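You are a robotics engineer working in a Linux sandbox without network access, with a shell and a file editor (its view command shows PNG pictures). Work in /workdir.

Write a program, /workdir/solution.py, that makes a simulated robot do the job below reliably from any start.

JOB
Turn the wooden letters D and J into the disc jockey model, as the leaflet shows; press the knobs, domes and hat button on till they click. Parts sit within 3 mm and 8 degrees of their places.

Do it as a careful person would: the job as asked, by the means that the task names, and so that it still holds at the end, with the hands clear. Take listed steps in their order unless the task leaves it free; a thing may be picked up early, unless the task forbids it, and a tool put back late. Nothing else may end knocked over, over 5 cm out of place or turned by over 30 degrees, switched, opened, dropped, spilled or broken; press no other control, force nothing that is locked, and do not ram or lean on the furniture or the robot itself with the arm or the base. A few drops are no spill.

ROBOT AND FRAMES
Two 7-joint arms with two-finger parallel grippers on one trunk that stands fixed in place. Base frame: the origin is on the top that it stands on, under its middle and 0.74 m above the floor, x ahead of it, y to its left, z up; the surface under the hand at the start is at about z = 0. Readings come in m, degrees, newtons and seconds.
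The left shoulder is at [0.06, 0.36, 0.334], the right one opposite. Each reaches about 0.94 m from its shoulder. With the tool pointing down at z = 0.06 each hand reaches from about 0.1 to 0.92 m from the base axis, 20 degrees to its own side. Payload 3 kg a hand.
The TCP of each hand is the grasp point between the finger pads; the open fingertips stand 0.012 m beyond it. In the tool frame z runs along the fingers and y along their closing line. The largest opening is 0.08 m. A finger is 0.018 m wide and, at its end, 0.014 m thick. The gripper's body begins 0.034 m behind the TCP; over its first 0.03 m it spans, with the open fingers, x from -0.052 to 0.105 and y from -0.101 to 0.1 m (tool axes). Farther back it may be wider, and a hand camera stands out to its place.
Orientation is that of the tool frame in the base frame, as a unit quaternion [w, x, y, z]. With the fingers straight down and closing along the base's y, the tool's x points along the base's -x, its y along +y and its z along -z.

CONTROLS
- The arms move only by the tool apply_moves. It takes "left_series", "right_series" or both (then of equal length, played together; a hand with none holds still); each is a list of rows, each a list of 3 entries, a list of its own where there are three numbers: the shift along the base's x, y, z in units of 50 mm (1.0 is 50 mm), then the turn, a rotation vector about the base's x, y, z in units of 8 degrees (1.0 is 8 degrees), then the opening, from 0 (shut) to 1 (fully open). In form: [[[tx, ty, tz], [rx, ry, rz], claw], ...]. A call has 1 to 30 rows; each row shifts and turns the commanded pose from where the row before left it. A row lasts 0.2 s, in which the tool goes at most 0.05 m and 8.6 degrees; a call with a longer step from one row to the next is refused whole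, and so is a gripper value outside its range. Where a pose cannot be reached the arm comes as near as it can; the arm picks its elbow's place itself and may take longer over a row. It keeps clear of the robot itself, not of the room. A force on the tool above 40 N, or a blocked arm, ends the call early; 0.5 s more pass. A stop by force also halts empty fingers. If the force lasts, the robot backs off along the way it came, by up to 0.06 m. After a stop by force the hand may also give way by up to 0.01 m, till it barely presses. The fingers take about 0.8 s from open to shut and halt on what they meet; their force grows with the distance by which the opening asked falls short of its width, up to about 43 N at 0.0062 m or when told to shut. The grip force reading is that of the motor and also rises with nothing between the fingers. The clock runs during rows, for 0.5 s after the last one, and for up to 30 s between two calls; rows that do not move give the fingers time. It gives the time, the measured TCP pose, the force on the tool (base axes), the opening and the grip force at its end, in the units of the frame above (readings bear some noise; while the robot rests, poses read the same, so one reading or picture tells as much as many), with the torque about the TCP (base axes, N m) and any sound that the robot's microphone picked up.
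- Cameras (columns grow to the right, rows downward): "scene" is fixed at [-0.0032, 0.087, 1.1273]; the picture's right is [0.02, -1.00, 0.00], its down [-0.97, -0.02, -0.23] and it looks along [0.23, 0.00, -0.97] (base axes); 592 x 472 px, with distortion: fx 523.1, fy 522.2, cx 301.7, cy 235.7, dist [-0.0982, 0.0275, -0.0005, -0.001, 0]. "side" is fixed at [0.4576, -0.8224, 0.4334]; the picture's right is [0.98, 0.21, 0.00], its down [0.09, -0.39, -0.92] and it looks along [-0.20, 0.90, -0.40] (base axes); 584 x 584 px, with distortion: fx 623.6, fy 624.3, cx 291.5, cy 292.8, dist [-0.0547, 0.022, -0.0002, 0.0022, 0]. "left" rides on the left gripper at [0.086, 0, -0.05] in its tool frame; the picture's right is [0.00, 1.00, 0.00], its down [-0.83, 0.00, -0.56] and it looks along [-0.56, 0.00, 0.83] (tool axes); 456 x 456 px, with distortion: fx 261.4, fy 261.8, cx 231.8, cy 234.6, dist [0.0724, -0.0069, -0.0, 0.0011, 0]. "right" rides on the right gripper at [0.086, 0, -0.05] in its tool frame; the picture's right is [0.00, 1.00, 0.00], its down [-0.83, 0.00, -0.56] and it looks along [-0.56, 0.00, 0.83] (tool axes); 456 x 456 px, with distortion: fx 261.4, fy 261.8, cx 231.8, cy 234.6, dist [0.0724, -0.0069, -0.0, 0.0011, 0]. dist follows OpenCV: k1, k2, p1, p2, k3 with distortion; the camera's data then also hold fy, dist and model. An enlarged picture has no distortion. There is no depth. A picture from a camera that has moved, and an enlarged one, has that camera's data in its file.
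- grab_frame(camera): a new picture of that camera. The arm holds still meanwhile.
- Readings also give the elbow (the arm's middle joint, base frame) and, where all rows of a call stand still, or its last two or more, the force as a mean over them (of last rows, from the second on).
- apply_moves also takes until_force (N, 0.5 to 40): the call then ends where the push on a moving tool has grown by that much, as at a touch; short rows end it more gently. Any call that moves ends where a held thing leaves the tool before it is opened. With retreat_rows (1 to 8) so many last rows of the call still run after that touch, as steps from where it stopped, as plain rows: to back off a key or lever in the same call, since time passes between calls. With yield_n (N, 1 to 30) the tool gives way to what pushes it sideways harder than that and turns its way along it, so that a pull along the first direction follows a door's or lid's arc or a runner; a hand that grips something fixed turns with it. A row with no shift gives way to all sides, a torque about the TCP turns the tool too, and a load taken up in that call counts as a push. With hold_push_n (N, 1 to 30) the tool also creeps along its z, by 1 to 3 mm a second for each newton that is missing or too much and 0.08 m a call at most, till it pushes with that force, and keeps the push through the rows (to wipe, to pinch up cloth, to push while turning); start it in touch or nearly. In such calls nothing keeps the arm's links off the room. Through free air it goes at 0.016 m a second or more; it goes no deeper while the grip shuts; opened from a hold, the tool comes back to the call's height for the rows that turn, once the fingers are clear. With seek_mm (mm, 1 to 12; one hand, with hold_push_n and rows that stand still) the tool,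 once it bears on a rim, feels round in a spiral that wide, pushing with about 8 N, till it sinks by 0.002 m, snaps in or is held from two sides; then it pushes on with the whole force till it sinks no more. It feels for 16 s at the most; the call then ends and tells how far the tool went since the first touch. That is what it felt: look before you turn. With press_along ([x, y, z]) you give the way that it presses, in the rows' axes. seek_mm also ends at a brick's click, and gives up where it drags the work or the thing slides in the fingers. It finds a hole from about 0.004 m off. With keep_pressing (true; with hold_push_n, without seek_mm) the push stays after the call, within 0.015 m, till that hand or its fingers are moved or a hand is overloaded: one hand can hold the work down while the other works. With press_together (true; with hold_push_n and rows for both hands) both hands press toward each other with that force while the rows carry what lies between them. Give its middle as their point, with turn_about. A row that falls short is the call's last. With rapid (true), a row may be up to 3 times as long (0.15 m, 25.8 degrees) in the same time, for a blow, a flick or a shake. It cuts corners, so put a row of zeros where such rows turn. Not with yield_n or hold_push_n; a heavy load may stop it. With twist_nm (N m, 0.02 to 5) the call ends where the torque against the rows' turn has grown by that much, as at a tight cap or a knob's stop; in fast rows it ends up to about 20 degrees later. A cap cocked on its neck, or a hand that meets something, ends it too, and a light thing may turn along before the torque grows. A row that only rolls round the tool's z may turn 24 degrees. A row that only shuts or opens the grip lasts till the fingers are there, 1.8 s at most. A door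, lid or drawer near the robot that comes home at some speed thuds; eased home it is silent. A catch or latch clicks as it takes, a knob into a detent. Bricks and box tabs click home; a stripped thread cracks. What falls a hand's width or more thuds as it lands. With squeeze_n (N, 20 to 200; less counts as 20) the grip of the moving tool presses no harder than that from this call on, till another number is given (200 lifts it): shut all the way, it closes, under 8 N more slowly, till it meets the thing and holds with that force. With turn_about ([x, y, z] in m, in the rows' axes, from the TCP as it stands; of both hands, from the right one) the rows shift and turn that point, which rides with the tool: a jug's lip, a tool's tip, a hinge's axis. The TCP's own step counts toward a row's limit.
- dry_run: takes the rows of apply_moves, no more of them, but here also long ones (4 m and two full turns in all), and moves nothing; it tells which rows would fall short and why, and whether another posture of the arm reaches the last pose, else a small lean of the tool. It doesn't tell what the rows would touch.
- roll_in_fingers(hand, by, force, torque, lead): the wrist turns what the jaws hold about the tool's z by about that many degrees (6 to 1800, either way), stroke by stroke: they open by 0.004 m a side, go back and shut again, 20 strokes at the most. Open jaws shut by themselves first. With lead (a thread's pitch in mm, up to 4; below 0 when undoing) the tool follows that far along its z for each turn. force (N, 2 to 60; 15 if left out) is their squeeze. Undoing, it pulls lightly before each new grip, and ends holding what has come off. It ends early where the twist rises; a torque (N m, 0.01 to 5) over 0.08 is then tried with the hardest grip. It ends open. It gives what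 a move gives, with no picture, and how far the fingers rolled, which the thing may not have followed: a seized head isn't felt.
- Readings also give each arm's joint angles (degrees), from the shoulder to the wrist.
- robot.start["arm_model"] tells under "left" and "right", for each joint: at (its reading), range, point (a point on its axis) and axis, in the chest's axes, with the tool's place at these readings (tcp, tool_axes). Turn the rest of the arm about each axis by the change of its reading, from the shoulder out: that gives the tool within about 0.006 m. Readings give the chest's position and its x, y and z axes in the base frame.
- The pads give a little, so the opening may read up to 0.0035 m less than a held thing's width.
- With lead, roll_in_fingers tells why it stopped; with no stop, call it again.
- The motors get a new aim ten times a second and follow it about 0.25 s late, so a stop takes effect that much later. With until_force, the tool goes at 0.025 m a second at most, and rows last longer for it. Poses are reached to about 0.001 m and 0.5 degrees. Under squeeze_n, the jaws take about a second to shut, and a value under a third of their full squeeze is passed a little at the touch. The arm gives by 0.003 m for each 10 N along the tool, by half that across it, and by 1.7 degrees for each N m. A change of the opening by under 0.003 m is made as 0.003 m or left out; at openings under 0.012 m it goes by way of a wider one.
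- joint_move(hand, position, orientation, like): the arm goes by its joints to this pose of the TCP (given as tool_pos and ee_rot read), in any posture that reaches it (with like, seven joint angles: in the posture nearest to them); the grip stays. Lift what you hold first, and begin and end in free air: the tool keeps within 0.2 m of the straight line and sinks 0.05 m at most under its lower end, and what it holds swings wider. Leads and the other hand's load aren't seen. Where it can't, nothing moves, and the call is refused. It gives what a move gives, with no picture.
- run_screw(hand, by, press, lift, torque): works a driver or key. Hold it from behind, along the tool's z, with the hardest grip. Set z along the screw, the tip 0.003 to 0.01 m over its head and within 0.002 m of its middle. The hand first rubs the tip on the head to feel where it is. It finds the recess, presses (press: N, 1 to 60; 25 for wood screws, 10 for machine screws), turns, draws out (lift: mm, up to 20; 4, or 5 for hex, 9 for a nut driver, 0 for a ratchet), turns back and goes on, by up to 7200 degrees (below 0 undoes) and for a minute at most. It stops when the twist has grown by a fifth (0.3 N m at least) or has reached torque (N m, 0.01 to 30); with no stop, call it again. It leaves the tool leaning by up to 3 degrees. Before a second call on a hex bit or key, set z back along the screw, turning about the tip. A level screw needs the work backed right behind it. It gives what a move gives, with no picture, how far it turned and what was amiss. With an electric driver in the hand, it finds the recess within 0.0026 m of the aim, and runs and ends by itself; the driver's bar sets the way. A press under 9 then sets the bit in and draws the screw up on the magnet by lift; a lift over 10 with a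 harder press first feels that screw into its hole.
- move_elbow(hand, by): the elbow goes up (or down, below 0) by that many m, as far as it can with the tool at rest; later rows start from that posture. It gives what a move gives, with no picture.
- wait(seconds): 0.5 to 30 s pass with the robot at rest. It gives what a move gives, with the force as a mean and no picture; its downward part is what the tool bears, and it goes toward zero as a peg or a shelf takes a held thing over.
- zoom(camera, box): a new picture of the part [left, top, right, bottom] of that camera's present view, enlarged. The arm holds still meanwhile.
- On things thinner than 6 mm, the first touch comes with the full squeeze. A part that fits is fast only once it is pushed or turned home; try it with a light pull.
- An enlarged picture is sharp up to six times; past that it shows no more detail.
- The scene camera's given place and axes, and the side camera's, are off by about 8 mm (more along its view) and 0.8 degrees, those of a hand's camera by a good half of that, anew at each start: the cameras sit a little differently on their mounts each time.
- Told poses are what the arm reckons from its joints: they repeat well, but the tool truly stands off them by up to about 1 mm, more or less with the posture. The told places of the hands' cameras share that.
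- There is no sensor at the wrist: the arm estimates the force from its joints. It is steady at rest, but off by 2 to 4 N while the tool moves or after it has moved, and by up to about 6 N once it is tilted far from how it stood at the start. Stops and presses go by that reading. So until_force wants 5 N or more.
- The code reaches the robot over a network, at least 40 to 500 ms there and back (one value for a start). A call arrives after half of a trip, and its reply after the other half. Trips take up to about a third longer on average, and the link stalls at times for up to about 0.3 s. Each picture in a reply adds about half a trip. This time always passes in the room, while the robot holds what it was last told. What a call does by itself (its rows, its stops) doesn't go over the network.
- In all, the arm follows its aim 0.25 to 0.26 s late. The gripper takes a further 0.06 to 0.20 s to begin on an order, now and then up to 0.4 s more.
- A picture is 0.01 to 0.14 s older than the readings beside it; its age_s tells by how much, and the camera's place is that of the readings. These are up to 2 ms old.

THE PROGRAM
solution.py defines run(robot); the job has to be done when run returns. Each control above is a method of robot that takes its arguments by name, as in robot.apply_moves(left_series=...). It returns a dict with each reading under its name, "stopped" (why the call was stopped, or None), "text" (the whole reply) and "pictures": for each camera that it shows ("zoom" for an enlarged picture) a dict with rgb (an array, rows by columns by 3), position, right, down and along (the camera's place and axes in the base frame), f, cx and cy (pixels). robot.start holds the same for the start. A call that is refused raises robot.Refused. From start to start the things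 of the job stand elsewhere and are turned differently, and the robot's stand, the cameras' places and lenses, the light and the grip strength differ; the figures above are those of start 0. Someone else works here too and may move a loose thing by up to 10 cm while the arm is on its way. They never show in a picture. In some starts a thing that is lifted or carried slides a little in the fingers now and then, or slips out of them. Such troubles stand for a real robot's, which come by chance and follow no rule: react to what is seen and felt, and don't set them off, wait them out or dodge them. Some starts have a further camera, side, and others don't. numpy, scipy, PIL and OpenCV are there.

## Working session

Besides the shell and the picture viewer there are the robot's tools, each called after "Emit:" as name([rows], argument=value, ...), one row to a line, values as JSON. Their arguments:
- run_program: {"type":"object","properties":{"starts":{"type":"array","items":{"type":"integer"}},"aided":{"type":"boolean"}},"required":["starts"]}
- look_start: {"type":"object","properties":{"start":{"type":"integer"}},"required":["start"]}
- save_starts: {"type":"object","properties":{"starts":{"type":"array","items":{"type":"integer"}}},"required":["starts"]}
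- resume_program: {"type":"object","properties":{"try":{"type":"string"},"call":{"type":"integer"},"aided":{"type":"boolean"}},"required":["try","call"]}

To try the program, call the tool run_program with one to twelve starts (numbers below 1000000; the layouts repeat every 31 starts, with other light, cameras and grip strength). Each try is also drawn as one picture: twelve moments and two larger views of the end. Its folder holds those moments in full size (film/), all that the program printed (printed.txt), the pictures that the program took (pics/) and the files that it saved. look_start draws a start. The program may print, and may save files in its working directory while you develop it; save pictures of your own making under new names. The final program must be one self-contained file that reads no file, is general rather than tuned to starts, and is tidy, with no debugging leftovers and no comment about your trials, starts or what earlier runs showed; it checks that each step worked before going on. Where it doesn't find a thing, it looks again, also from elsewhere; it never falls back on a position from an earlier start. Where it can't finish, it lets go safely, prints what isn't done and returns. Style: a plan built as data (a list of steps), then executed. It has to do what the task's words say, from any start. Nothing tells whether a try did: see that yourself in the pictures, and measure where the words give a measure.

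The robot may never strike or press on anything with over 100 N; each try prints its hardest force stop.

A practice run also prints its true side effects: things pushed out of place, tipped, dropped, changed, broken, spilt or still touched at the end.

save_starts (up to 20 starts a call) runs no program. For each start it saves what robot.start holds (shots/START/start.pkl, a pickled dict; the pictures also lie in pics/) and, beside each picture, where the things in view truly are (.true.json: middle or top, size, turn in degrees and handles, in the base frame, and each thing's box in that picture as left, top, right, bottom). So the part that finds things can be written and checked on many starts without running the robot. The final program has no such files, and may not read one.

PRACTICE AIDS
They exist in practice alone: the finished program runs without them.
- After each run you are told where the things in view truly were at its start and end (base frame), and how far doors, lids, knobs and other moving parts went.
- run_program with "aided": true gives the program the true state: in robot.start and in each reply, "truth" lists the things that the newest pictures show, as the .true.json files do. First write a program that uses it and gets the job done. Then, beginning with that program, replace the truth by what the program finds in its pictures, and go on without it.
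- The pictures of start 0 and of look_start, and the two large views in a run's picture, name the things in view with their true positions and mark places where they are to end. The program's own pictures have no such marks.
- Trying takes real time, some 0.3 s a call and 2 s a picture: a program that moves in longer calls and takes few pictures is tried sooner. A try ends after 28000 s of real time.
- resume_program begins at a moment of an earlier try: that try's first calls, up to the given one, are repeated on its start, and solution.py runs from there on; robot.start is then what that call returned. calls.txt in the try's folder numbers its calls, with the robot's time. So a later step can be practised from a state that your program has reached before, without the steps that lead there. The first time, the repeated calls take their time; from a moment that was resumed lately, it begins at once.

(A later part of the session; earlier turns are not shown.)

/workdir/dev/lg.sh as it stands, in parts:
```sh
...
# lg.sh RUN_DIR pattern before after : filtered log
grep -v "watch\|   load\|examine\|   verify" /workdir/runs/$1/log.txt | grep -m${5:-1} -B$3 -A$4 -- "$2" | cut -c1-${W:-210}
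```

```bash
cd /workdir && grep -hE "verify (reaching|raised) arm" runs/037_start*/log.txt runs/036_start*/log.txt /dev/null -H | sed 's/runs\///;s/\/log.txt//' | cut -c1-170
```

```text
037_start49:[ 626|1192| 120|417]    verify reaching arm [ 0.19 -0.98  4.58] mm [-5.5 -7.6 -0.4] deg views 1 share 0.97 of 103 colour 0.99 rival 0.12
037_start49:[ 633|1202| 121|421]    verify reaching arm [ 0.06 -0.97  4.7 ] mm [-5.5 -7.2 -0.5] deg views 3 share 0.98 of 337 colour 0.99 rival 0.35
037_start49:[ 642|1213| 122|425]    verify reaching arm [ 0.04 -0.87  4.64] mm [-5.5 -7.2 -0.5] deg views 5 share 0.97 of 593 colour 0.97 rival 0.36
037_start49:[ 751|1493| 163|481]    verify raised arm [0.18 1.02 0.85] mm [ 4.5 -0.4  0.5] deg views 1 share 0.96 of 127 colour 0.96 rival 0.21
037_start49:[1187|2238| 227|776]    verify raised arm [0.15 0.93 0.52] mm [ 4.7 -0.5  0.2] deg views 2 share 0.87 of 238 colour 0.90 rival 0.42
037_start49:[1187|2239| 227|776]    verify reaching arm [1.03 0.21 4.03] mm [-4.8 -7.2  0.9] deg views 2 share 0.95 of 202 colour 0.98 rival 0.28
037_start49:[1199|2253| 228|783]    verify reaching arm [ 0.92 -0.12  4.19] mm [-6.2 -6.5  0.1] deg views 4 share 0.95 of 438 colour 0.96 rival 0.27
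037_start49:[1211|2265| 230|791]    verify reaching arm [ 0.93 -0.15  4.22] mm [-6.5 -6.5  0.1] deg views 6 share 0.95 of 699 colour 0.96 rival 0.25
037_start50:[1002|2012| 240|540]    verify reaching arm [0.14 0.85 1.  ] mm [4.4 1.2 0.1] deg views 1 share 0.94 of 107 colour 0.99 rival 0.22
037_start50:[1046|2078| 245|570]    verify raised arm [-1.1  -0.03  0.73] mm [-1.4  4.   0.5] deg views 1 share 0.96 of 125 colour 1.00 rival 0.44
037_start50:[1527|3006| 415|799]    verify raised arm [ 0.63 -1.67  0.02] mm [-0.4  3.4  5.6] deg views 3 share 0.80 of 223 colour 0.90 rival 0.06
037_start50:[1527|3006| 416|799]    verify reaching arm [0.   0.59 0.7 ] mm [ 4.   0.9 -0. ] deg views 3 share 0.96 of 213 colour 0.95 rival 0.02
037_start50:[1607|3193| 424|846]    verify raised arm [-0.21  0.42  0.56] mm [-0.7  3.5  0.2] deg views 3 share 0.89 of 341 colour 0.94 rival 0.07
037_start50:[1607|3194| 424|846]    verify reaching arm [-0.15  0.7   0.45] mm [3.7 2.6 0.4] deg views 2 share 0.91 of 159 colour 0.93 rival 0.08
037_start50:[1671|3350| 431|879]    verify raised arm [-0.57  0.2   0.52] mm [-0.9  4.2  0.5] deg views 3 share 0.91 of 320 colour 0.94 rival 0.19
037_start50:[1671|3351| 431|879]    verify reaching arm [-0.02  0.57  0.58] mm [4.5 1.1 0. ] deg views 3 share 0.91 of 239 colour 0.93 rival 0.13
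037_start50:[2334|4270| 661|1201]    verify raised arm [-0.55  0.46  0.14] mm [-0.9  4.5  0. ] deg views 3 share 0.93 of 318 colour 0.95 rival 0.11
037_start50:[2334|4270| 661|1201]    verify reaching arm [0.2  0.6  0.35] mm [4.2 0.7 0. ] deg views 2 share 0.94 of 199 colour 0.93 rival 0.22
037_start52:[ 879|1737| 205|494]    verify reaching arm [ 0.73 -0.14  0.91] mm [-0.3 -4.5 -0.7] deg views 1 share 0.96 of 108 colour 1.00 rival 0.30
037_start52:[1030|2193| 275|562]    verify raised arm [-0.14  1.17  0.44] mm [ 4.7 -0.1 -0.7] deg views 1 share 0.93 of 128 colour 0.93 rival 0.17
037_start52:[1541|3184| 469|854]    verify raised arm [-0.2   0.64  0.02] mm [ 4.4 -0.6 -0.2] deg views 3 share 0.93 of 212 colour 0.88 rival 0.25
037_start52:[1541|3184| 469|854]    verify reaching arm [0.78 0.05 0.43] mm [ 0.2 -4.2 -0.8] deg views 3 share 0.92 of 248 colour 0.92 rival 0.30
037_start53:[ 752|1461| 162|452]    verify reaching arm [ 0.35  0.48 -1.04] mm [ 1.7 -0.6  0.1] deg views 1 share 0.88 of 93 colour 0.88 rival 0.12
037_start53:[ 804|1568| 172|484]    verify raised arm [0.6  0.11 0.44] mm [1.9 0.2 0.9] deg views 1 share 0.90 of 85 colour 0.98 rival -0.09
037_start53:[1069|2238| 266|626]    verify raised arm [0.21 0.35 0.61] mm [ 4.1  0.5 -0.4] deg views 2 share 0.81 of 228 colour 0.91 rival 0.19
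037_start53:[1333|2677| 301|798]    verify raised arm [-0.14  0.76  0.56] mm [ 4.1  0.2 -0.5] deg views 3 share 0.90 of 222 colour 0.90 rival 0.10
037_start53:[1333|2677| 301|798]    verify reaching arm [ 0.94 -1.35  3.05] mm [-7.4 -8.  -2. ] deg views 3 share 0.65 of 287 colour 0.87 rival -0.25
037_start53:[1343|2688| 302|803]    verify reaching arm [ 1.38 -0.66  3.67] mm [ -9.6 -11.    0.6] deg views 5 share 0.54 of 562 colour 0.90 rival -0.47
037_start53:[1354|2699| 304|810]    verify reaching arm [-0.22 -0.75  1.91] mm [-7.6 -3.1 -2.3] deg views 7 share 0.42 of 776 colour 0.84 rival -69606219.75
037_start53:[1380|2724| 308|821]    verify raised arm [0.15 1.12 0.07] mm [ 4.1 -0.5  0.3] deg views 1 share 0.82 of 115 colour 0.87 rival 0.01
037_start53:[1442|2793| 317|876]    verify raised arm [-0.11  1.14  0.38] mm [ 5.  -0.6  0.2] deg views 3 share 0.86 of 318 colour 0.84 rival 0.04
037_start53:[1517|2884| 337|929]    verify raised arm [-0.38  0.73  0.76] mm [ 4.6 -0.1 -0.7] deg views 2 share 0.80 of 227 colour 0.84 rival 0.14
037_start53:[1617|3007| 378|985]    verify raised arm [-0.42  0.85  0.46] mm [ 4.7 -1.2 -0.1] deg views 3 share 0.91 of 356 colour 0.82 rival 0.07
037_start53:[1713|3128| 411|1042]    verify raised arm [-0.26  0.95  0.64] mm [ 4.6  0.2 -0.3] deg views 4 share 0.90 of 420 colour 0.92 rival 0.04
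037_start53:[1800|3214| 439|1070]    verify raised arm [-0.09  0.55  0.76] mm [ 4.  -0.  -0.1] deg views 3 share 0.85 of 263 colour 0.92 rival 0.15
037_start53:[1844|3260| 444|1114]    verify raised arm [-0.36  0.87  0.02] mm [ 4.9  0.  -0.5] deg views 2 share 0.84 of 195 colour 0.95 rival 0.54
037_start53:[1934|3360| 472|1170]    verify raised arm [-0.21  1.05  0.3 ] mm [ 5.1  0.1 -0.2] deg views 3 share 0.84 of 336 colour 0.84 rival 0.03
037_start53:[2008|3444| 505|1190]    verify raised arm [0.09 0.78 0.72] mm [ 4.  -0.8  0. ] deg views 2 share 0.84 of 201 colour 0.80 rival 0.09
037_start54:[ 756|1568| 189|455]    verify reaching arm [0.47 0.89 1.77] mm [ 3.8 -4.6  1.6] deg views 1 share 0.75 of 132 colour 0.99 rival 0.39
037_start54:[ 788|1622| 193|481]    verify raised arm [ 0.22 -0.57  2.72] mm [ 1.4 -0.4  0.1] deg views 1 share 0.66 of 110 colour 1.00 rival 0.02
037_start54:[ 795|1628| 194|485]    verify raised arm [0.24 0.63 0.51] mm [ 4.3 -0.1  0.1] deg views 3 share 0.96 of 391 colour 0.96 rival 0.35
037_start54:[1323|2801| 354|811]    verify raised arm [0.35 0.4  0.1 ] mm [ 4.5 -0.5  1. ] deg views 2 share 0.93 of 156 colour 0.87 rival 0.24
037_start54:[1323|2801| 354|811]    verify reaching arm [ 0.51 -0.19  0.27] mm [ 0.4 -4.2  0.4] deg views 3 share 0.94 of 259 colour 0.87 rival 0.31
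037_start55:[1006|2023| 279|541]    verify reaching arm [0.48 0.91 2.05] mm [ 5.9 -4.7 -0.9] deg views 1 share 0.72 of 129 colour 0.95 rival 0.68
037_start55:[1015|2032| 280|545]    verify reaching arm [ 0.74 -0.34  1.41] mm [ 0.2 -4.5 -2. ] deg views 3 share 0.95 of 358 colour 0.96 rival 0.10
037_start55:[1055|2131| 289|572]    verify raised arm [-0.04  0.67  0.35] mm [ 4.3 -0.2 -0.8] deg views 1 share 0.96 of 129 colour 0.92 rival 0.37
037_start55:[1416|2694| 331|834]    verify raised arm [-0.27  0.49 -0.02] mm [ 4.4 -0.4 -2.1] deg views 2 share 0.87 of 218 colour 0.90 rival 0.04
037_start55:[1416|2695| 332|834]    verify reaching arm [ 1.05  0.65 -0.6 ] mm [ 4.8 -4.3 -0.6] deg views 3 share 0.91 of 212 colour 0.90 rival 0.22
037_start56:[ 958|1960| 272|552]    verify reaching arm [0.95 0.15 1.04] mm [-0.7 -4.3 -0.9] deg views 1 share 0.95 of 136 colour 0.94 rival 0.26
037_start56:[ 995|2035| 281|579]    verify raised arm [0.82 0.48 0.65] mm [ 4.4 -0.6  3.1] deg views 1 share 0.91 of 125 colour 0.96 rival 0.45
037_start56:[1513|3029| 424|891]    verify raised arm [1.24 0.38 0.03] mm [ 4.6 -0.6  1.4] deg views 2 share 0.87 of 155 colour 0.82 rival 0.18
037_start56:[1513|3029| 425|891]    verify reaching arm [ 0.04  0.33 -0.12] mm [ 0.9 -3.9  2.9] deg views 3 share 0.97 of 257 colour 0.95 rival 0.24
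037_start58:[ 839|1733| 208|506]    verify reaching arm [-0.67  0.23  0.81] mm [-0.5  4.5 -0. ] deg views 1 share 0.92 of 125 colour 0.99 rival 0.22
037_start58:[ 879|1819| 214|536]    verify raised arm [-0.41 -0.76  1.04] mm [-4.6 -0.3  1.1] deg views 1 share 0.95 of 103 colour 0.84 rival -0.05
037_start58:[1164|2516| 331|708]    verify raised arm [-0.2  -0.47  0.79] mm [-4.7 -0.3  1.6] deg views 2 share 0.85 of 207 colour 0.99 rival 0.44
037_start58:[1164|2516| 331|708]    verify reaching arm [0.49 0.39 0.6 ] mm [0.  3.4 0. ] deg views 1 share 0.91 of 123 colour 0.88 rival 0.43
037_start58:[1230|2633| 342|740]    verify raised arm [-0.19 -0.5   0.65] mm [-4.7  0.1  1.7] deg views 2 share 0.85 of 236 colour 0.99 rival 0.40
037_start58:[1230|2635| 343|740]    verify reaching arm [ 0.37 -0.1   1.53] mm [1.3 4.9 1.7] deg views 2 share 0.91 of 87 colour 0.99 rival 0.04
037_start58:[1545|3089| 391|930]    verify raised arm [ 0.2  -0.76  0.75] mm [-4.3 -1.4 -0. ] deg views 2 share 0.92 of 191 colour 0.85 rival 0.39
037_start58:[1545|3089| 391|930]    verify reaching arm [ 0.24 -0.28  0.89] mm [-2.   4.5  1.1] deg views 3 share 0.86 of 320 colour 0.87 rival 0.18
037_start60:[ 887|1628| 190|481]    verify reaching arm [ 0.53 -0.27  1.02] mm [-0.8 -4.7 -1.2] deg views 1 share 0.95 of 102 colour 0.99 rival 0.37
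037_start60:[ 927|1675| 193|508]    verify raised arm [0.18 0.69 0.85] mm [4.4 0.1 0.7] deg views 1 share 0.98 of 130 colour 0.94 rival 0.44
037_start60:[1352|2409| 235|778]    verify raised arm [0.67 0.56 0.92] mm [ 4.6 -0.7  0.2] deg views 2 share 0.92 of 151 colour 0.98 rival 0.29
037_start60:[1352|2410| 235|778]    verify reaching arm [ 0.48 -0.2   0.85] mm [ 0.  -4.5  0.6] deg views 3 share 0.98 of 273 colour 0.91 rival 0.29
037_start61:[ 794|1470| 171|512]    verify reaching arm [ 0.64 -0.59  0.99] mm [-0.  -4.6 -0.5] deg views 1 share 0.99 of 107 colour 0.99 rival 0.18
037_start61:[ 840|1547| 173|544]    verify raised arm [-0.69  1.12  1.  ] mm [ 4.5  0.1 -0.1] deg views 1 share 1.00 of 122 colour 0.84 rival 0.15
037_start61:[1169|2098| 215|789]    verify raised arm [0.29 0.64 0.47] mm [ 4.6 -0.   0.2] deg views 2 share 0.95 of 157 colour 0.89 rival 0.39
037_start61:[1169|2099| 215|789]    verify reaching arm [0.43 0.01 0.74] mm [ 0.9 -4.6  0.2] deg views 3 share 0.89 of 251 colour 0.81 rival 0.15
037_start66:[ 759|1670| 205|426]    verify reaching arm [-0.64  0.34  0.45] mm [0.3 4.4 0.1] deg views 1 share 0.97 of 63 colour 0.96 rival 0.32
037_start66:[ 876|1997| 257|482]    verify raised arm [-0.15 -0.88  0.8 ] mm [-4.6  0.   0.3] deg views 1 share 0.96 of 128 colour 0.93 rival 0.20
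037_start66:[1368|2950| 378|786]    verify raised arm [ 0.11 -0.3   0.54] mm [-4.3 -0.3 -0.4] deg views 2 share 0.91 of 178 colour 0.99 rival 0.26
037_start66:[1368|2951| 378|786]    verify reaching arm [-0.3   0.16  0.77] mm [-1.1  5.3  0.5] deg views 2 share 0.94 of 218 colour 0.96 rival 0.04
037_start76:[ 869|1722| 219|488]    verify reaching arm [ 0.65 -0.55  0.76] mm [-0.1 -4.6 -2.2] deg views 1 share 0.98 of 101 colour 0.99 rival 0.31
037_start76:[ 912|1782| 223|517]    verify raised arm [-0.04  0.74  0.64] mm [ 4.3 -0.2 -0.1] deg views 1 share 0.97 of 103 colour 0.99 rival 0.28
037_start76:[1412|2759| 347|781]    verify reaching arm [ 1.08 -0.03  0.61] mm [ 0.8 -3.8 -1.3] deg views 2 share 0.97 of 79 colour 0.95 rival 0.00
037_start76:[1712|3172| 379|952]    verify raised arm [ 0.11  0.67 -0.06] mm [ 4.5 -0.4 -0.4] deg views 1 share 0.87 of 129 colour 0.97 rival 0.37
037_start76:[1712|3172| 379|952]    verify reaching arm [ 1.12 -0.1   0.72] mm [ 0.1 -4.1 -1.5] deg views 3 share 0.98 of 260 colour 0.93 rival 0.30
036_start101:[1389|1917| 342|661]    verify reaching arm [0.04 0.64 0.92] mm [ 4.2 -3.8  0.5] deg views 1 share 0.88 of 91 colour 0.88 rival 0.10
036_start101:[1590|2213| 413|740]    verify raised arm [-0.03  1.03  1.11] mm [4.7 0.4 1.7] deg views 1 share 0.95 of 127 colour 0.96 rival 0.23
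036_start101:[2078|2852| 464|1014]    verify raised arm [-0.05  0.03  1.15] mm [ 1.8 -0.   1.1] deg views 1 share 0.95 of 75 colour 1.00 rival 0.18
036_start101:[2078|2853| 464|1014]    verify reaching arm [0.56 0.24 0.69] mm [ 0.4 -4.7  0.6] deg views 2 share 0.95 of 267 colour 0.92 rival 0.14
036_start101:[2184|3011| 477|1075]    verify raised arm [0.02 0.81 0.57] mm [4.7 0.1 1. ] deg views 2 share 0.97 of 158 colour 0.88 rival 0.24
036_start101:[2184|3011| 477|1075]    verify reaching arm [0.4  0.59 0.52] mm [ 0.3 -4.4  0.8] deg views 3 share 0.92 of 258 colour 0.87 rival 0.10
036_start105:[ 966|1471| 223|476]    verify reaching arm [-0.11 -0.48  1.45] mm [ 0.4 -4.2 -0.3] deg views 1 share 0.96 of 76 colour 0.93 rival 0.10
036_start105:[1125|1702| 271|539]    verify raised arm [0.19 0.72 0.7 ] mm [4.5 0.2 0.2] deg views 1 share 0.96 of 128 colour 0.95 rival 0.26
036_start105:[1607|2310| 319|808]    verify raised arm [0.11 0.16 0.19] mm [ 4.5 -0.4  0.4] deg views 2 share 0.86 of 158 colour 0.98 rival 0.29
036_start105:[1607|2310| 319|808]    verify reaching arm [ 0.53 -0.57  0.51] mm [ 0.6 -4.  -0.2] deg views 3 share 0.95 of 271 colour 0.92 rival 0.15
036_start106:[ 996|1524| 277|521]    verify reaching arm [ 0.39 -1.29  2.56] mm [-4.7 -4.5  0.1] deg views 1 share 0.66 of 132 colour 0.99 rival 0.30
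036_start106:[1006|1534| 278|526]    verify reaching arm [-0.5  -0.76  1.15] mm [-4.6  0.3 -0.7] deg views 3 share 0.95 of 388 colour 0.98 rival 0.18
036_start106:[1047|1581| 280|554]    verify raised arm [0.54 0.11 0.7 ] mm [ 0.1 -4.1  0.1] deg views 1 share 0.94 of 104 colour 1.00 rival 0.38
036_start106:[1268|1860| 304|696]    verify raised arm [0.03 0.13 1.61] mm [-0.6 -4.5  0.2] deg views 2 share 0.95 of 213 colour 0.89 rival 0.05
036_start106:[1268|1860| 304|696]    verify reaching arm [-0.66 -0.15  0.85] mm [-4.4  1.  -0.7] deg views 3 share 0.85 of 244 colour 0.94 rival 0.17
036_start106:[1349|1984| 316|734]    verify raised arm [1.66 1.89 0.9 ] mm [-1.3 -4.8  5.1] deg views 2 share 0.64 of 120 colour 0.91 rival 0.22
036_start106:[1362|2006| 319|740]    verify raised arm [1.05 0.34 0.87] mm [-0.7 -4.6  0.2] deg views 4 share 0.94 of 257 colour 0.92 rival 0.05
036_start106:[1362|2007| 319|740]    verify reaching arm [-0.28 -0.3   1.02] mm [-4.1  1.   0.1] deg views 3 share 0.86 of 325 colour 0.95 rival 0.31
036_start106:[1533|2228| 342|822]    verify raised arm [0.74 0.08 0.61] mm [-0.5 -4.2  0. ] deg views 2 share 0.85 of 131 colour 0.90 rival 0.17
036_start106:[1548|2248| 345|829]    verify reaching arm [-0.48 -0.43  0.74] mm [-3.9  0.4 -0.7] deg views 1 share 0.98 of 136 colour 0.98 rival 0.41
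036_start106:[1655|2404| 360|881]    verify raised arm [0.33 0.07 0.44] mm [-0.7 -4.3 -0. ] deg views 2 share 0.88 of 133 colour 0.92 rival 0.20
036_start106:[1662|2419| 361|886]    verify reaching arm [-0.12 -0.09  0.8 ] mm [-4.   0.7 -0.1] deg views 1 share 0.95 of 141 colour 0.93 rival 0.23
036_start106:[1871|2706| 385|1006]    verify raised arm [ 0.57 -0.15  0.85] mm [-1.4 -4.4  0.8] deg views 2 share 0.91 of 218 colour 0.92 rival 0.25
036_start106:[1871|2706| 386|1006]    verify reaching arm [-0.48 -0.33  0.84] mm [-4.1  1.5 -0.1] deg views 2 share 0.84 of 245 colour 0.87 rival 0.24
036_start33:[ 796|1170| 169|466]    verify reaching arm [0.78 0.09 0.98] mm [-0.3 -4.4  1.2] deg views 1 share 0.98 of 120 colour 0.98 rival 0.16
036_start33:[ 913|1383| 201|523]    verify raised arm [-0.26  0.74  0.71] mm [4.4 0.4 0. ] deg views 1 share 0.97 of 128 colour 0.96 rival 0.24
< truncated lines 104-127 >
...our 0.97 rival 0.25
036_start34:[1851|3021| 646|1079]    verify raised arm [0.76 0.31 0.28] mm [ 4.8  0.2 -0. ] deg views 2 share 0.91 of 248 colour 0.90 rival 0.34
036_start34:[1851|3021| 646|1079]    verify reaching arm [ 0.87 -0.11  2.88] mm [-1.7 -6.   0.6] deg views 1 share 0.90 of 112 colour 1.00 rival 0.27
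036_start34:[1867|3040| 649|1089]    verify raised arm [0.62 0.35 0.64] mm [ 4.5 -0.1  0.5] deg views 3 share 0.95 of 332 colour 0.96 rival 0.38
036_start34:[1867|3040| 650|1089]    verify reaching arm [ 0.76 -0.2   1.4 ] mm [-2.9 -5.4  0.3] deg views 3 share 0.98 of 353 colour 0.96 rival 0.42
036_start35:[1409|2258| 491|648]    verify raised arm [ 0.08 -1.24  0.54] mm [-4.5  0.  -0.1] deg views 1 share 0.95 of 127 colour 0.96 rival 0.11
036_start35:[1900|2940| 604|937]    verify raised arm [-0.26 -0.52  0.79] mm [-4.4  0.1 -0.3] deg views 3 share 0.98 of 280 colour 0.92 rival 0.33
036_start35:[1960|3048| 611|966]    verify raised arm [-0.38 -0.51  0.41] mm [-4.2 -0.3 -1.3] deg views 2 share 0.94 of 221 colour 0.91 rival 0.10
036_start35:[1982|3127| 613|980]    verify reaching arm [ 0.5   1.79 -0.39] mm [ 0.1  1.1 -2.8] deg views 1 share 0.40 of 96 colour 0.24 rival 3220475.67
036_start35:[1992|3136| 613|986]    verify reaching arm [ 0.54  2.02 -0.86] mm [ 0.2 -1.5 -4.5] deg views 2 share 0.28 of 211 colour 0.40 rival -10073707.53
036_start35:[2001|3144| 615|990]    verify reaching arm [ 1.63  2.16 -0.56] mm [ 0.4 -0.6 -4.6] deg views 4 share 0.26 of 437 colour 0.35 rival -12232832.56
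036_start35:[2026|3166| 618|1002]    verify raised arm [ 0.31 -1.06 -0.02] mm [-4.5  0.  -0.9] deg views 1 share 0.99 of 121 colour 0.91 rival 0.15
036_start35:[2084|3226| 625|1054]    verify raised arm [-0.04 -0.79  0.33] mm [-4.4  0.4 -1.4] deg views 3 share 0.90 of 268 colour 0.93 rival 0.10
036_start35:[2159|3310| 654|1074]    verify raised arm [ 0.17 -0.68  0.43] mm [-3.6 -0.7 -1.1] deg views 1 share 0.92 of 43 colour 1.00 rival 0.00
036_start35:[2194|3340| 658|1088]    verify raised arm [ 0.26 -0.58 -0.01] mm [-3.5  0.1 -0.5] deg views 2 share 0.88 of 223 colour 0.86 rival 0.14
036_start35:[2216|3363| 663|1102]    verify raised arm [-0.06 -0.61  0.38] mm [-4.5  0.1 -1.2] deg views 3 share 0.94 of 321 colour 0.94 rival 0.19
036_start40:[ 630|1009| 152|410]    verify reaching arm [0.82 0.62 2.87] mm [ 3.9 -4.6  0.8] deg views 1 share 0.77 of 133 colour 0.99 rival 0.43
036_start40:[ 748|1202| 187|468]    verify raised arm [0.3  1.03 0.67] mm [4.7 0.1 0.9] deg views 1 share 0.93 of 127 colour 0.97 rival 0.23
036_start40:[1120|1767| 293|695]    verify raised arm [-0.01 -0.31  0.52] mm [ 0.3 -0.1  0.9] deg views 1 share 0.77 of 102 colour 1.00 rival 0.09
036_start40:[1120|1767| 294|695]    verify reaching arm [ 0.48 -0.15  1.38] mm [ 0.4 -4.9 -0.2] deg views 2 share 0.94 of 136 colour 0.98 rival 0.26
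036_start40:[1288|1977| 308|802]    verify raised arm [0.59 0.75 1.35] mm [4.5 0.  0.3] deg views 2 share 0.97 of 205 colour 0.95 rival 0.03
036_start40:[1288|1977| 308|802]    verify reaching arm [0.2  0.13 0.62] mm [ 0.1 -4.1  0.2] deg views 2 share 0.99 of 172 colour 0.95 rival 0.16
036_start40:[1390|2114| 321|865]    verify raised arm [0.05 0.57 0.34] mm [3.6 0.3 0.6] deg views 3 share 0.93 of 221 colour 0.93 rival 0.11
036_start40:[1390|2115| 321|865]    verify reaching arm [ 0.38 -0.03  0.6 ] mm [-0.3 -4.  -0. ] deg views 3 share 0.92 of 322 colour 0.90 rival 0.20
036_start41:[ 558| 854| 116|388]    verify reaching arm [-0.53 -0.48  1.27] mm [-4.6 -0.   0.1] deg views 1 share 0.94 of 120 colour 0.96 rival 0.36
036_start41:[ 590| 900| 119|415]    verify raised arm [1.23 0.06 0.69] mm [-0.6 -4.5 -0.6] deg views 1 share 0.96 of 101 colour 0.91 rival 0.26
036_start41:[ 850|1291| 158|606]    verify raised arm [-0.96 -1.97 -0.76] mm [-1.2 -0.9 -4.7] deg views 2 share 0.93 of 185 colour 0.88 rival 0.13
036_start41:[ 850|1291| 158|606]    verify reaching arm [-0.14 -0.43  0.87] mm [-4.5  0.2 -0.2] deg views 1 share 0.94 of 121 colour 0.94 rival 0.34
036_start41:[1006|1537| 183|718]    verify raised arm [0.72 0.1  0.45] mm [-0.6 -4.3 -0.8] deg views 2 share 0.94 of 204 colour 0.96 rival 0.29
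036_start41:[1006|1538| 183|718]    verify reaching arm [-0.11 -0.29  0.57] mm [-4.1  1.  -0.2] deg views 2 share 0.93 of 259 colour 0.94 rival 0.42
036_start45:[10599|13260|4085|5112]    verify reaching arm [ 0.89 -0.5   0.92] mm [ 0.2 -4.9 -0.3] deg views 1 share 0.96 of 106 colour 0.99 rival 0.30
036_start45:[10630|13296|4087|5154]    verify reaching arm [ 0.85 -0.36  1.32] mm [-0.  -4.4 -0.5] deg views 4 share 0.93 of 476 colour 0.91 rival 0.32
036_start45:[10783|13492|4145|5231]    verify reaching arm [ 0.45 -0.28  1.14] mm [-0.3 -4.5 -0.5] deg views 5 share 0.94 of 432 colour 0.94 rival 0.23
036_start45:[10917|13663|4191|5304]    verify reaching arm [ 0.58 -0.25  1.38] mm [-0.5 -4.4 -0.5] deg views 4 share 0.93 of 422 colour 0.94 rival 0.32
036_start45:[11090|13883|4257|5385]    verify reaching arm [ 0.74 -0.24  1.48] mm [-0.2 -4.7 -0.4] deg views 4 share 0.93 of 403 colour 0.90 rival 0.34
036_start45:[11232|14057|4307|5459]    verify reaching arm [ 0.75 -0.33  1.62] mm [-0.3 -4.6 -0.2] deg views 4 share 0.94 of 526 colour 0.95 rival 0.34
036_start45:[11394|14256|4365|5536]    verify reaching arm [ 0.69 -0.18  1.24] mm [ 0.2 -4.5 -0.5] deg views 4 share 0.94 of 418 colour 0.92 rival 0.25
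036_start45:[11581|14485|4432|5623]    verify reaching arm [ 0.88 -0.37  0.95] mm [-0.4 -4.3 -0.4] deg views 4 share 0.93 of 542 colour 0.95 rival 0.39
036_start45:[11738|14684|4498|5701]    verify reaching arm [ 0.86 -0.33  1.08] mm [-0.4 -4.4 -0.1] deg views 4 share 0.96 of 528 colour 0.94 rival 0.28
036_start45:[11902|14877|4556|5779]    verify reaching arm [ 0.67 -0.38  1.31] mm [-0.2 -4.7 -0.2] deg views 4 share 0.93 of 429 colour 0.95 rival 0.29
036_start45:[12068|15092|4619|5859]    verify reaching arm [ 0.76 -0.59  1.13] mm [-0.6 -4.8 -0.3] deg views 4 share 0.94 of 402 colour 0.94 rival 0.21
036_start45:[12227|15302|4676|5938]    verify reaching arm [ 0.75 -0.4   1.28] mm [-0.6 -4.5 -0.3] deg views 4 share 0.93 of 393 colour 0.94 rival 0.22
036_start45:[12392|15514|4734|6026]    verify reaching arm [ 0.67 -0.32  1.43] mm [-0.2 -4.7 -0.5] deg views 4 share 0.92 of 411 colour 0.91 rival 0.28
036_start45:[12558|15727|4795|6109]    verify reaching arm [0.76 0.09 1.34] mm [ 1.6 -4.8 -0.1] deg views 4 share 0.93 of 381 colour 0.90 rival 0.27
036_start45:[12798|16024|4887|6211]    verify reaching arm [ 0.71 -0.26  0.82] mm [-0.5 -4.6 -0.3] deg views 4 share 0.94 of 419 colour 0.93 rival 0.26
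036_start45:[12966|16250|4952|6292]    verify reaching arm [ 1.01 -0.37  1.18] mm [-0.6 -4.3 -0.3] deg views 4 share 0.94 of 489 colour 0.93 rival 0.44
036_start45:[13129|16462|5011|6369]    verify reaching arm [ 0.82 -0.3   1.08] mm [-0.6 -4.5 -0.2] deg views 4 share 0.95 of 451 colour 0.94 rival 0.28
036_start45:[13357|16825|5164|6480]    verify reaching arm [ 0.7  -0.44  1.08] mm [-0.9 -4.6 -0.2] deg views 3 share 0.92 of 291 colour 0.95 rival 0.17
036_start45:[13619|17287|5379|6605]    verify reaching arm [ 0.7  -0.51  1.3 ] mm [-0.6 -4.7 -0.3] deg views 4 share 0.90 of 385 colour 0.95 rival 0.32
036_start45:[13869|17608|5477|6706]    verify reaching arm [ 0.8  -0.16  0.95] mm [ 0.7 -4.2 -0.2] deg views 1 share 1.00 of 120 colour 0.98 rival 0.39
036_start45:[13900|17650|5481|6748]    verify reaching arm [ 0.5   0.88 -0.37] mm [ 6.  -2.8  0.6] deg views 3 share 0.86 of 321 colour 0.96 rival 0.35
036_start45:[14172|18009|5615|6851]    verify reaching arm [0.58 0.39 0.25] mm [ 3.4 -3.2  0.4] deg views 3 share 0.84 of 262 colour 0.88 rival 0.10
036_start45:[14517|18444|5787|6979]    verify reaching arm [ 0.75 -0.03  1.  ] mm [ 2.2 -4.4 -0.3] deg views 4 share 0.89 of 376 colour 0.93 rival 0.17
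036_start45:[14757|18729|5890|7052]    verify reaching arm [0.81 0.05 1.12] mm [ 0.8 -4.6  0.4] deg views 2 share 0.97 of 273 colour 0.95 rival 0.32
036_start45:[14788|18773|5893|7095]    verify reaching arm [0.68 0.86 0.  ] mm [ 5.3 -3.8  1. ] deg views 4 share 0.82 of 387 colour 0.98 rival 0.20
036_start45:[15037|19113|5977|7199]    verify reaching arm [ 0.79 -0.33  0.93] mm [ 0.5 -4.6 -0.3] deg views 2 share 0.91 of 185 colour 0.97 rival 0.14
036_start45:[15071|19188|5981|7241]    verify reaching arm [ 0.73 -0.42  1.7 ] mm [ 0.9 -4.2 -0.3] deg views 2 share 0.88 of 205 colour 0.89 rival 0.12
036_start45:[15247|19506|6049|7335]    verify reaching arm [0.58 0.7  0.63] mm [ 5.  -3.3  0.6] deg views 3 share 0.89 of 346 colour 0.92 rival 0.32
036_start45:[15517|19893|6205|7460]    verify reaching arm [0.73 0.76 0.73] mm [ 4.1 -3.7  0.3] deg views 4 share 0.89 of 381 colour 0.95 rival 0.23
036_start45:[15775|20199|6288|7580]    verify reaching arm [ 0.9   0.46 -0.28] mm [ 3.4 -2.7  0.3] deg views 4 share 0.85 of 312 colour 0.94 rival 0.22
036_start45:[15903|20364|6341|7624]    verify reaching arm [ 0.96 -0.14  0.42] mm [ 1.3 -4.1  0. ] deg views 2 share 0.98 of 127 colour 0.96 rival 0.23
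036_start45:[16007|20548|6365|7700]    verify reaching arm [ 0.79 -0.24  0.59] mm [ 1.8 -4.4 -0.4] deg views 5 share 0.91 of 410 colour 0.96 rival 0.17
036_start45:[16087|20697|6396|7734]    verify reaching arm [ 0.75  0.53 -0.37] mm [-0.6 -2.9  1.6] deg views 1 share 1.00 of 45 colour 1.00 rival 0.03
036_start45:[16125|20774|6403|7778]    verify reaching arm [ 0.62 -0.4   1.09] mm [ 0.5 -3.8 -0.6] deg views 4 share 0.89 of 367 colour 0.95 rival 0.19
036_start45:[16301|21116|6483|7839]    verify reaching arm [ 1.07 -0.28  0.38] mm [ 1.1 -4.1 -0. ] deg views 2 share 0.99 of 127 colour 0.95 rival 0.16
036_start45:[16407|21332|6506|7916]    verify reaching arm [0.63 1.08 0.67] mm [ 6.5 -4.5  1.2] deg views 4 share 0.88 of 361 colour 0.90 rival 0.14
036_start45:[16422|21358|6507|7921]    verify reaching arm [ 0.76 -0.53  0.81] mm [ 1.2 -4.7 -0.3] deg views 6 share 0.92 of 510 colour 0.91 rival 0.15
036_start45:[16448|21410|6515|7933]    verify reaching arm [ 1.   -0.57  0.48] mm [ 0.7 -4.  -0. ] deg views 2 share 1.00 of 127 colour 0.96 rival 0.18
036_start45:[16582|21633|6537|8045]    verify reaching arm [ 0.88 -0.21  1.07] mm [ 1.1 -4.6 -0.4] deg views 5 share 0.89 of 333 colour 0.95 rival 0.18
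036_start45:[16803|21887|6615|8123]    verify reaching arm [0.85 0.41 0.28] mm [ 0.2 -3.1  1.6] deg views 2 share 0.96 of 124 colour 0.93 rival 0.09
036_start45:[16841|21954|6620|8166]    verify reaching arm [0.86 0.73 0.49] mm [ 4.7 -4.3  0.6] deg views 5 share 0.91 of 368 colour 0.97 rival 0.21
036_start45:[16969|22196|6669|8221]    verify reaching arm [0.89 0.1  0.12] mm [ 0.  -3.7 -0. ] deg views 1 share 1.00 of 34 colour 1.00 rival 0.00
036_start45:[17125|22418|6719|8315]    verify reaching arm [0.6  0.68 0.31] mm [ 5.5 -2.9  0.3] deg views 3 share 0.84 of 325 colour 0.96 rival 0.14
036_start45:[17393|22714|6826|8432]    verify reaching arm [0.59 0.68 0.41] mm [ 4.5 -3.   0.7] deg views 4 share 0.82 of 362 colour 0.94 rival 0.18
036_start45:[17693|23144|7026|8551]    verify reaching arm [ 0.82 -0.19  0.81] mm [ 1.6 -4.6 -0.2] deg views 5 share 0.93 of 384 colour 0.93 rival 0.32
036_start45:[17995|23523|7144|8680]    verify reaching arm [0.85 0.33 0.5 ] mm [ 3.5 -4.   0.3] deg views 5 share 0.92 of 365 colour 0.94 rival 0.21
036_start45:[18207|23783|7229|8758]    verify reaching arm [ 1.03 -0.09  0.84] mm [ 1.9 -4.7 -0.2] deg views 3 share 0.88 of 314 colour 0.96 rival 0.26
036_start45:[18242|23849|7233|8801]    verify reaching arm [ 0.93 -0.34  1.18] mm [ 1.4 -4.  -0.3] deg views 3 share 0.95 of 176 colour 0.86 rival 0.24
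036_start45:[18440|24148|7296|8907]    verify reaching arm [ 0.8  -0.43  1.04] mm [ 1.5 -4.6 -0.4] deg views 4 share 0.87 of 420 colour 0.94 rival 0.22
036_start45:[18706|24455|7402|9016]    verify reaching arm [ 0.87 -0.14  0.48] mm [ 1.6 -4.9 -0.1] deg views 3 share 0.93 of 320 colour 0.91 rival 0.32
036_start45:[18813|24589|7452|9082]    verify reaching arm [ 0.8  -0.32  0.39] mm [ 0.6 -4.  -0.6] deg views 4 share 0.93 of 404 colour 0.96 rival 0.31
036_start45:[19110|24939|7590|9207]    verify reaching arm [ 1.04 -0.56  0.65] mm [ 0.1 -4.2 -0.4] deg views 4 share 0.93 of 424 colour 0.96 rival 0.21
036_start45:[19368|25265|7718|9313]    verify reaching arm [0.3  0.46 0.71] mm [ 2.6 -2.2  0.4] deg views 2 share 0.82 of 238 colour 0.92 rival 0.14
036_start45:[19620|25593|7852|9424]    verify reaching arm [ 0.91 -0.45  1.23] mm [ 1.1 -4.7 -0.6] deg views 4 share 0.92 of 297 colour 0.91 rival 0.21
036_start45:[19802|25820|7949|9507]    verify reaching arm [ 0.96 -0.35  0.58] mm [ 1.2 -4.  -0.5] deg views 3 share 0.94 of 252 colour 0.88 rival 0.12
036_start45:[19911|25935|7977|9577]    verify reaching arm [ 0.6   0.67 -0.22] mm [ 5.3 -3.5  0.6] deg views 5 share 0.85 of 387 colour 0.98 rival 0.21
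036_start45:[20168|26248|8109|9689]    verify reaching arm [0.65 0.66 0.67] mm [ 4.  -4.   0.3] deg views 3 share 0.90 of 299 colour 0.89 rival 0.22
036_start45:[20382|26505|8218|9785]    verify reaching arm [0.77 0.43 0.73] mm [ 4.3 -3.9  0.5] deg views 4 share 0.90 of 383 colour 0.94 rival 0.22
036_start45:[20599|26748|8306|9884]    verify reaching arm [ 0.98 -0.47  0.92] mm [ 0.8 -4.9 -0.5] deg views 5 share 0.92 of 346 colour 0.93 rival 0.14
036_start45:[20875|27079|8439|9997]    verify reaching arm [ 0.71 -0.05  0.62] mm [ 1.7 -4.2 -0.1] deg views 5 share 0.89 of 394 colour 0.95 rival 0.20
036_start45:[21042|27276|8506|10077]    verify reaching arm [ 0.91 -0.53  1.  ] mm [ 0.3 -3.9 -0.7] deg views 3 share 0.87 of 327 colour 0.94 rival 0.38
036_start45:[21277|27532|8592|10181]    verify reaching arm [0.83 0.9  0.65] mm [ 5.5 -3.7  0.6] deg views 3 share 0.86 of 340 colour 0.90 rival 0.21
036_start45:[21521|27857|8716|10290]    verify reaching arm [1.06 0.38 0.03] mm [ 3.4 -3.9  0.5] deg views 5 share 0.94 of 270 colour 0.90 rival 0.26
036_start46:[1119|1554| 181|597]    verify reaching arm [ 0.72  1.19 -1.37] mm [ 0.6 -0.5  2.1] deg views 1 share 0.45 of 130 colour 0.91 rival -2.44
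036_start46:[1128|1562| 182|601]    verify reaching arm [ 0.15  1.37 -1.64] mm [-0.2  0.1  3.3] deg views 3 share 0.52 of 361 colour 0.84 rival -0.11
036_start46:[1136|1569| 183|605]    verify reaching arm [-0.13  0.06 -0.84] mm [-1.4  0.   0.8] deg views 5 share 0.47 of 610 colour 0.80 rival -0.42
036_start46:[2284|3029| 491|1202]    verify reaching arm [ 0.53 -0.53  0.55] mm [-0.6 -4.3 -1. ] deg views 1 share 0.95 of 99 colour 0.99 rival 0.42
036_start46:[2409|3199| 520|1263]    verify raised arm [0.91 1.07 0.47] mm [ 4.4 -0.3  2.8] deg views 1 share 0.96 of 124 colour 0.97 rival 0.18
036_start46:[2789|3727| 562|1509]    verify raised arm [-2.07  0.81 -0.82] mm [4.1 3.2 1.9] deg views 2 share 0.82 of 202 colour 0.93 rival 0.17
036_start46:[2789|3728| 562|1509]    verify reaching arm [ 0.6  -0.02  0.23] mm [-1.1 -3.8  0.1] deg views 2 share 0.94 of 167 colour 0.97 rival 0.13
```

```bash
cd /workdir; wc -l src/*.py; ls runs | tail -15
```

```text
   115 src/10_geometry.py
    50 src/15_colours.py
   168 src/20_shapes.py
   200 src/25_kit.py
   124 src/30_arm.py
   183 src/35_space.py
   211 src/40_edges.py
    90 src/45_fit.py
    89 src/55_room.py
    85 src/57_hull.py
   162 src/58_search.py
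   322 src/60_hand.py
   253 src/65_reach.py
   419 src/70_cell.py
    41 src/75_plan.py
   296 src/78_moves.py
   239 src/80_work.py
   130 src/90_run.py
  3177 total
036_start41
036_start45
036_start46
037_start49
037_start50
037_start52
037_start53
037_start54
037_start55
037_start56
037_start58
037_start60
037_start61
037_start66
037_start76
```

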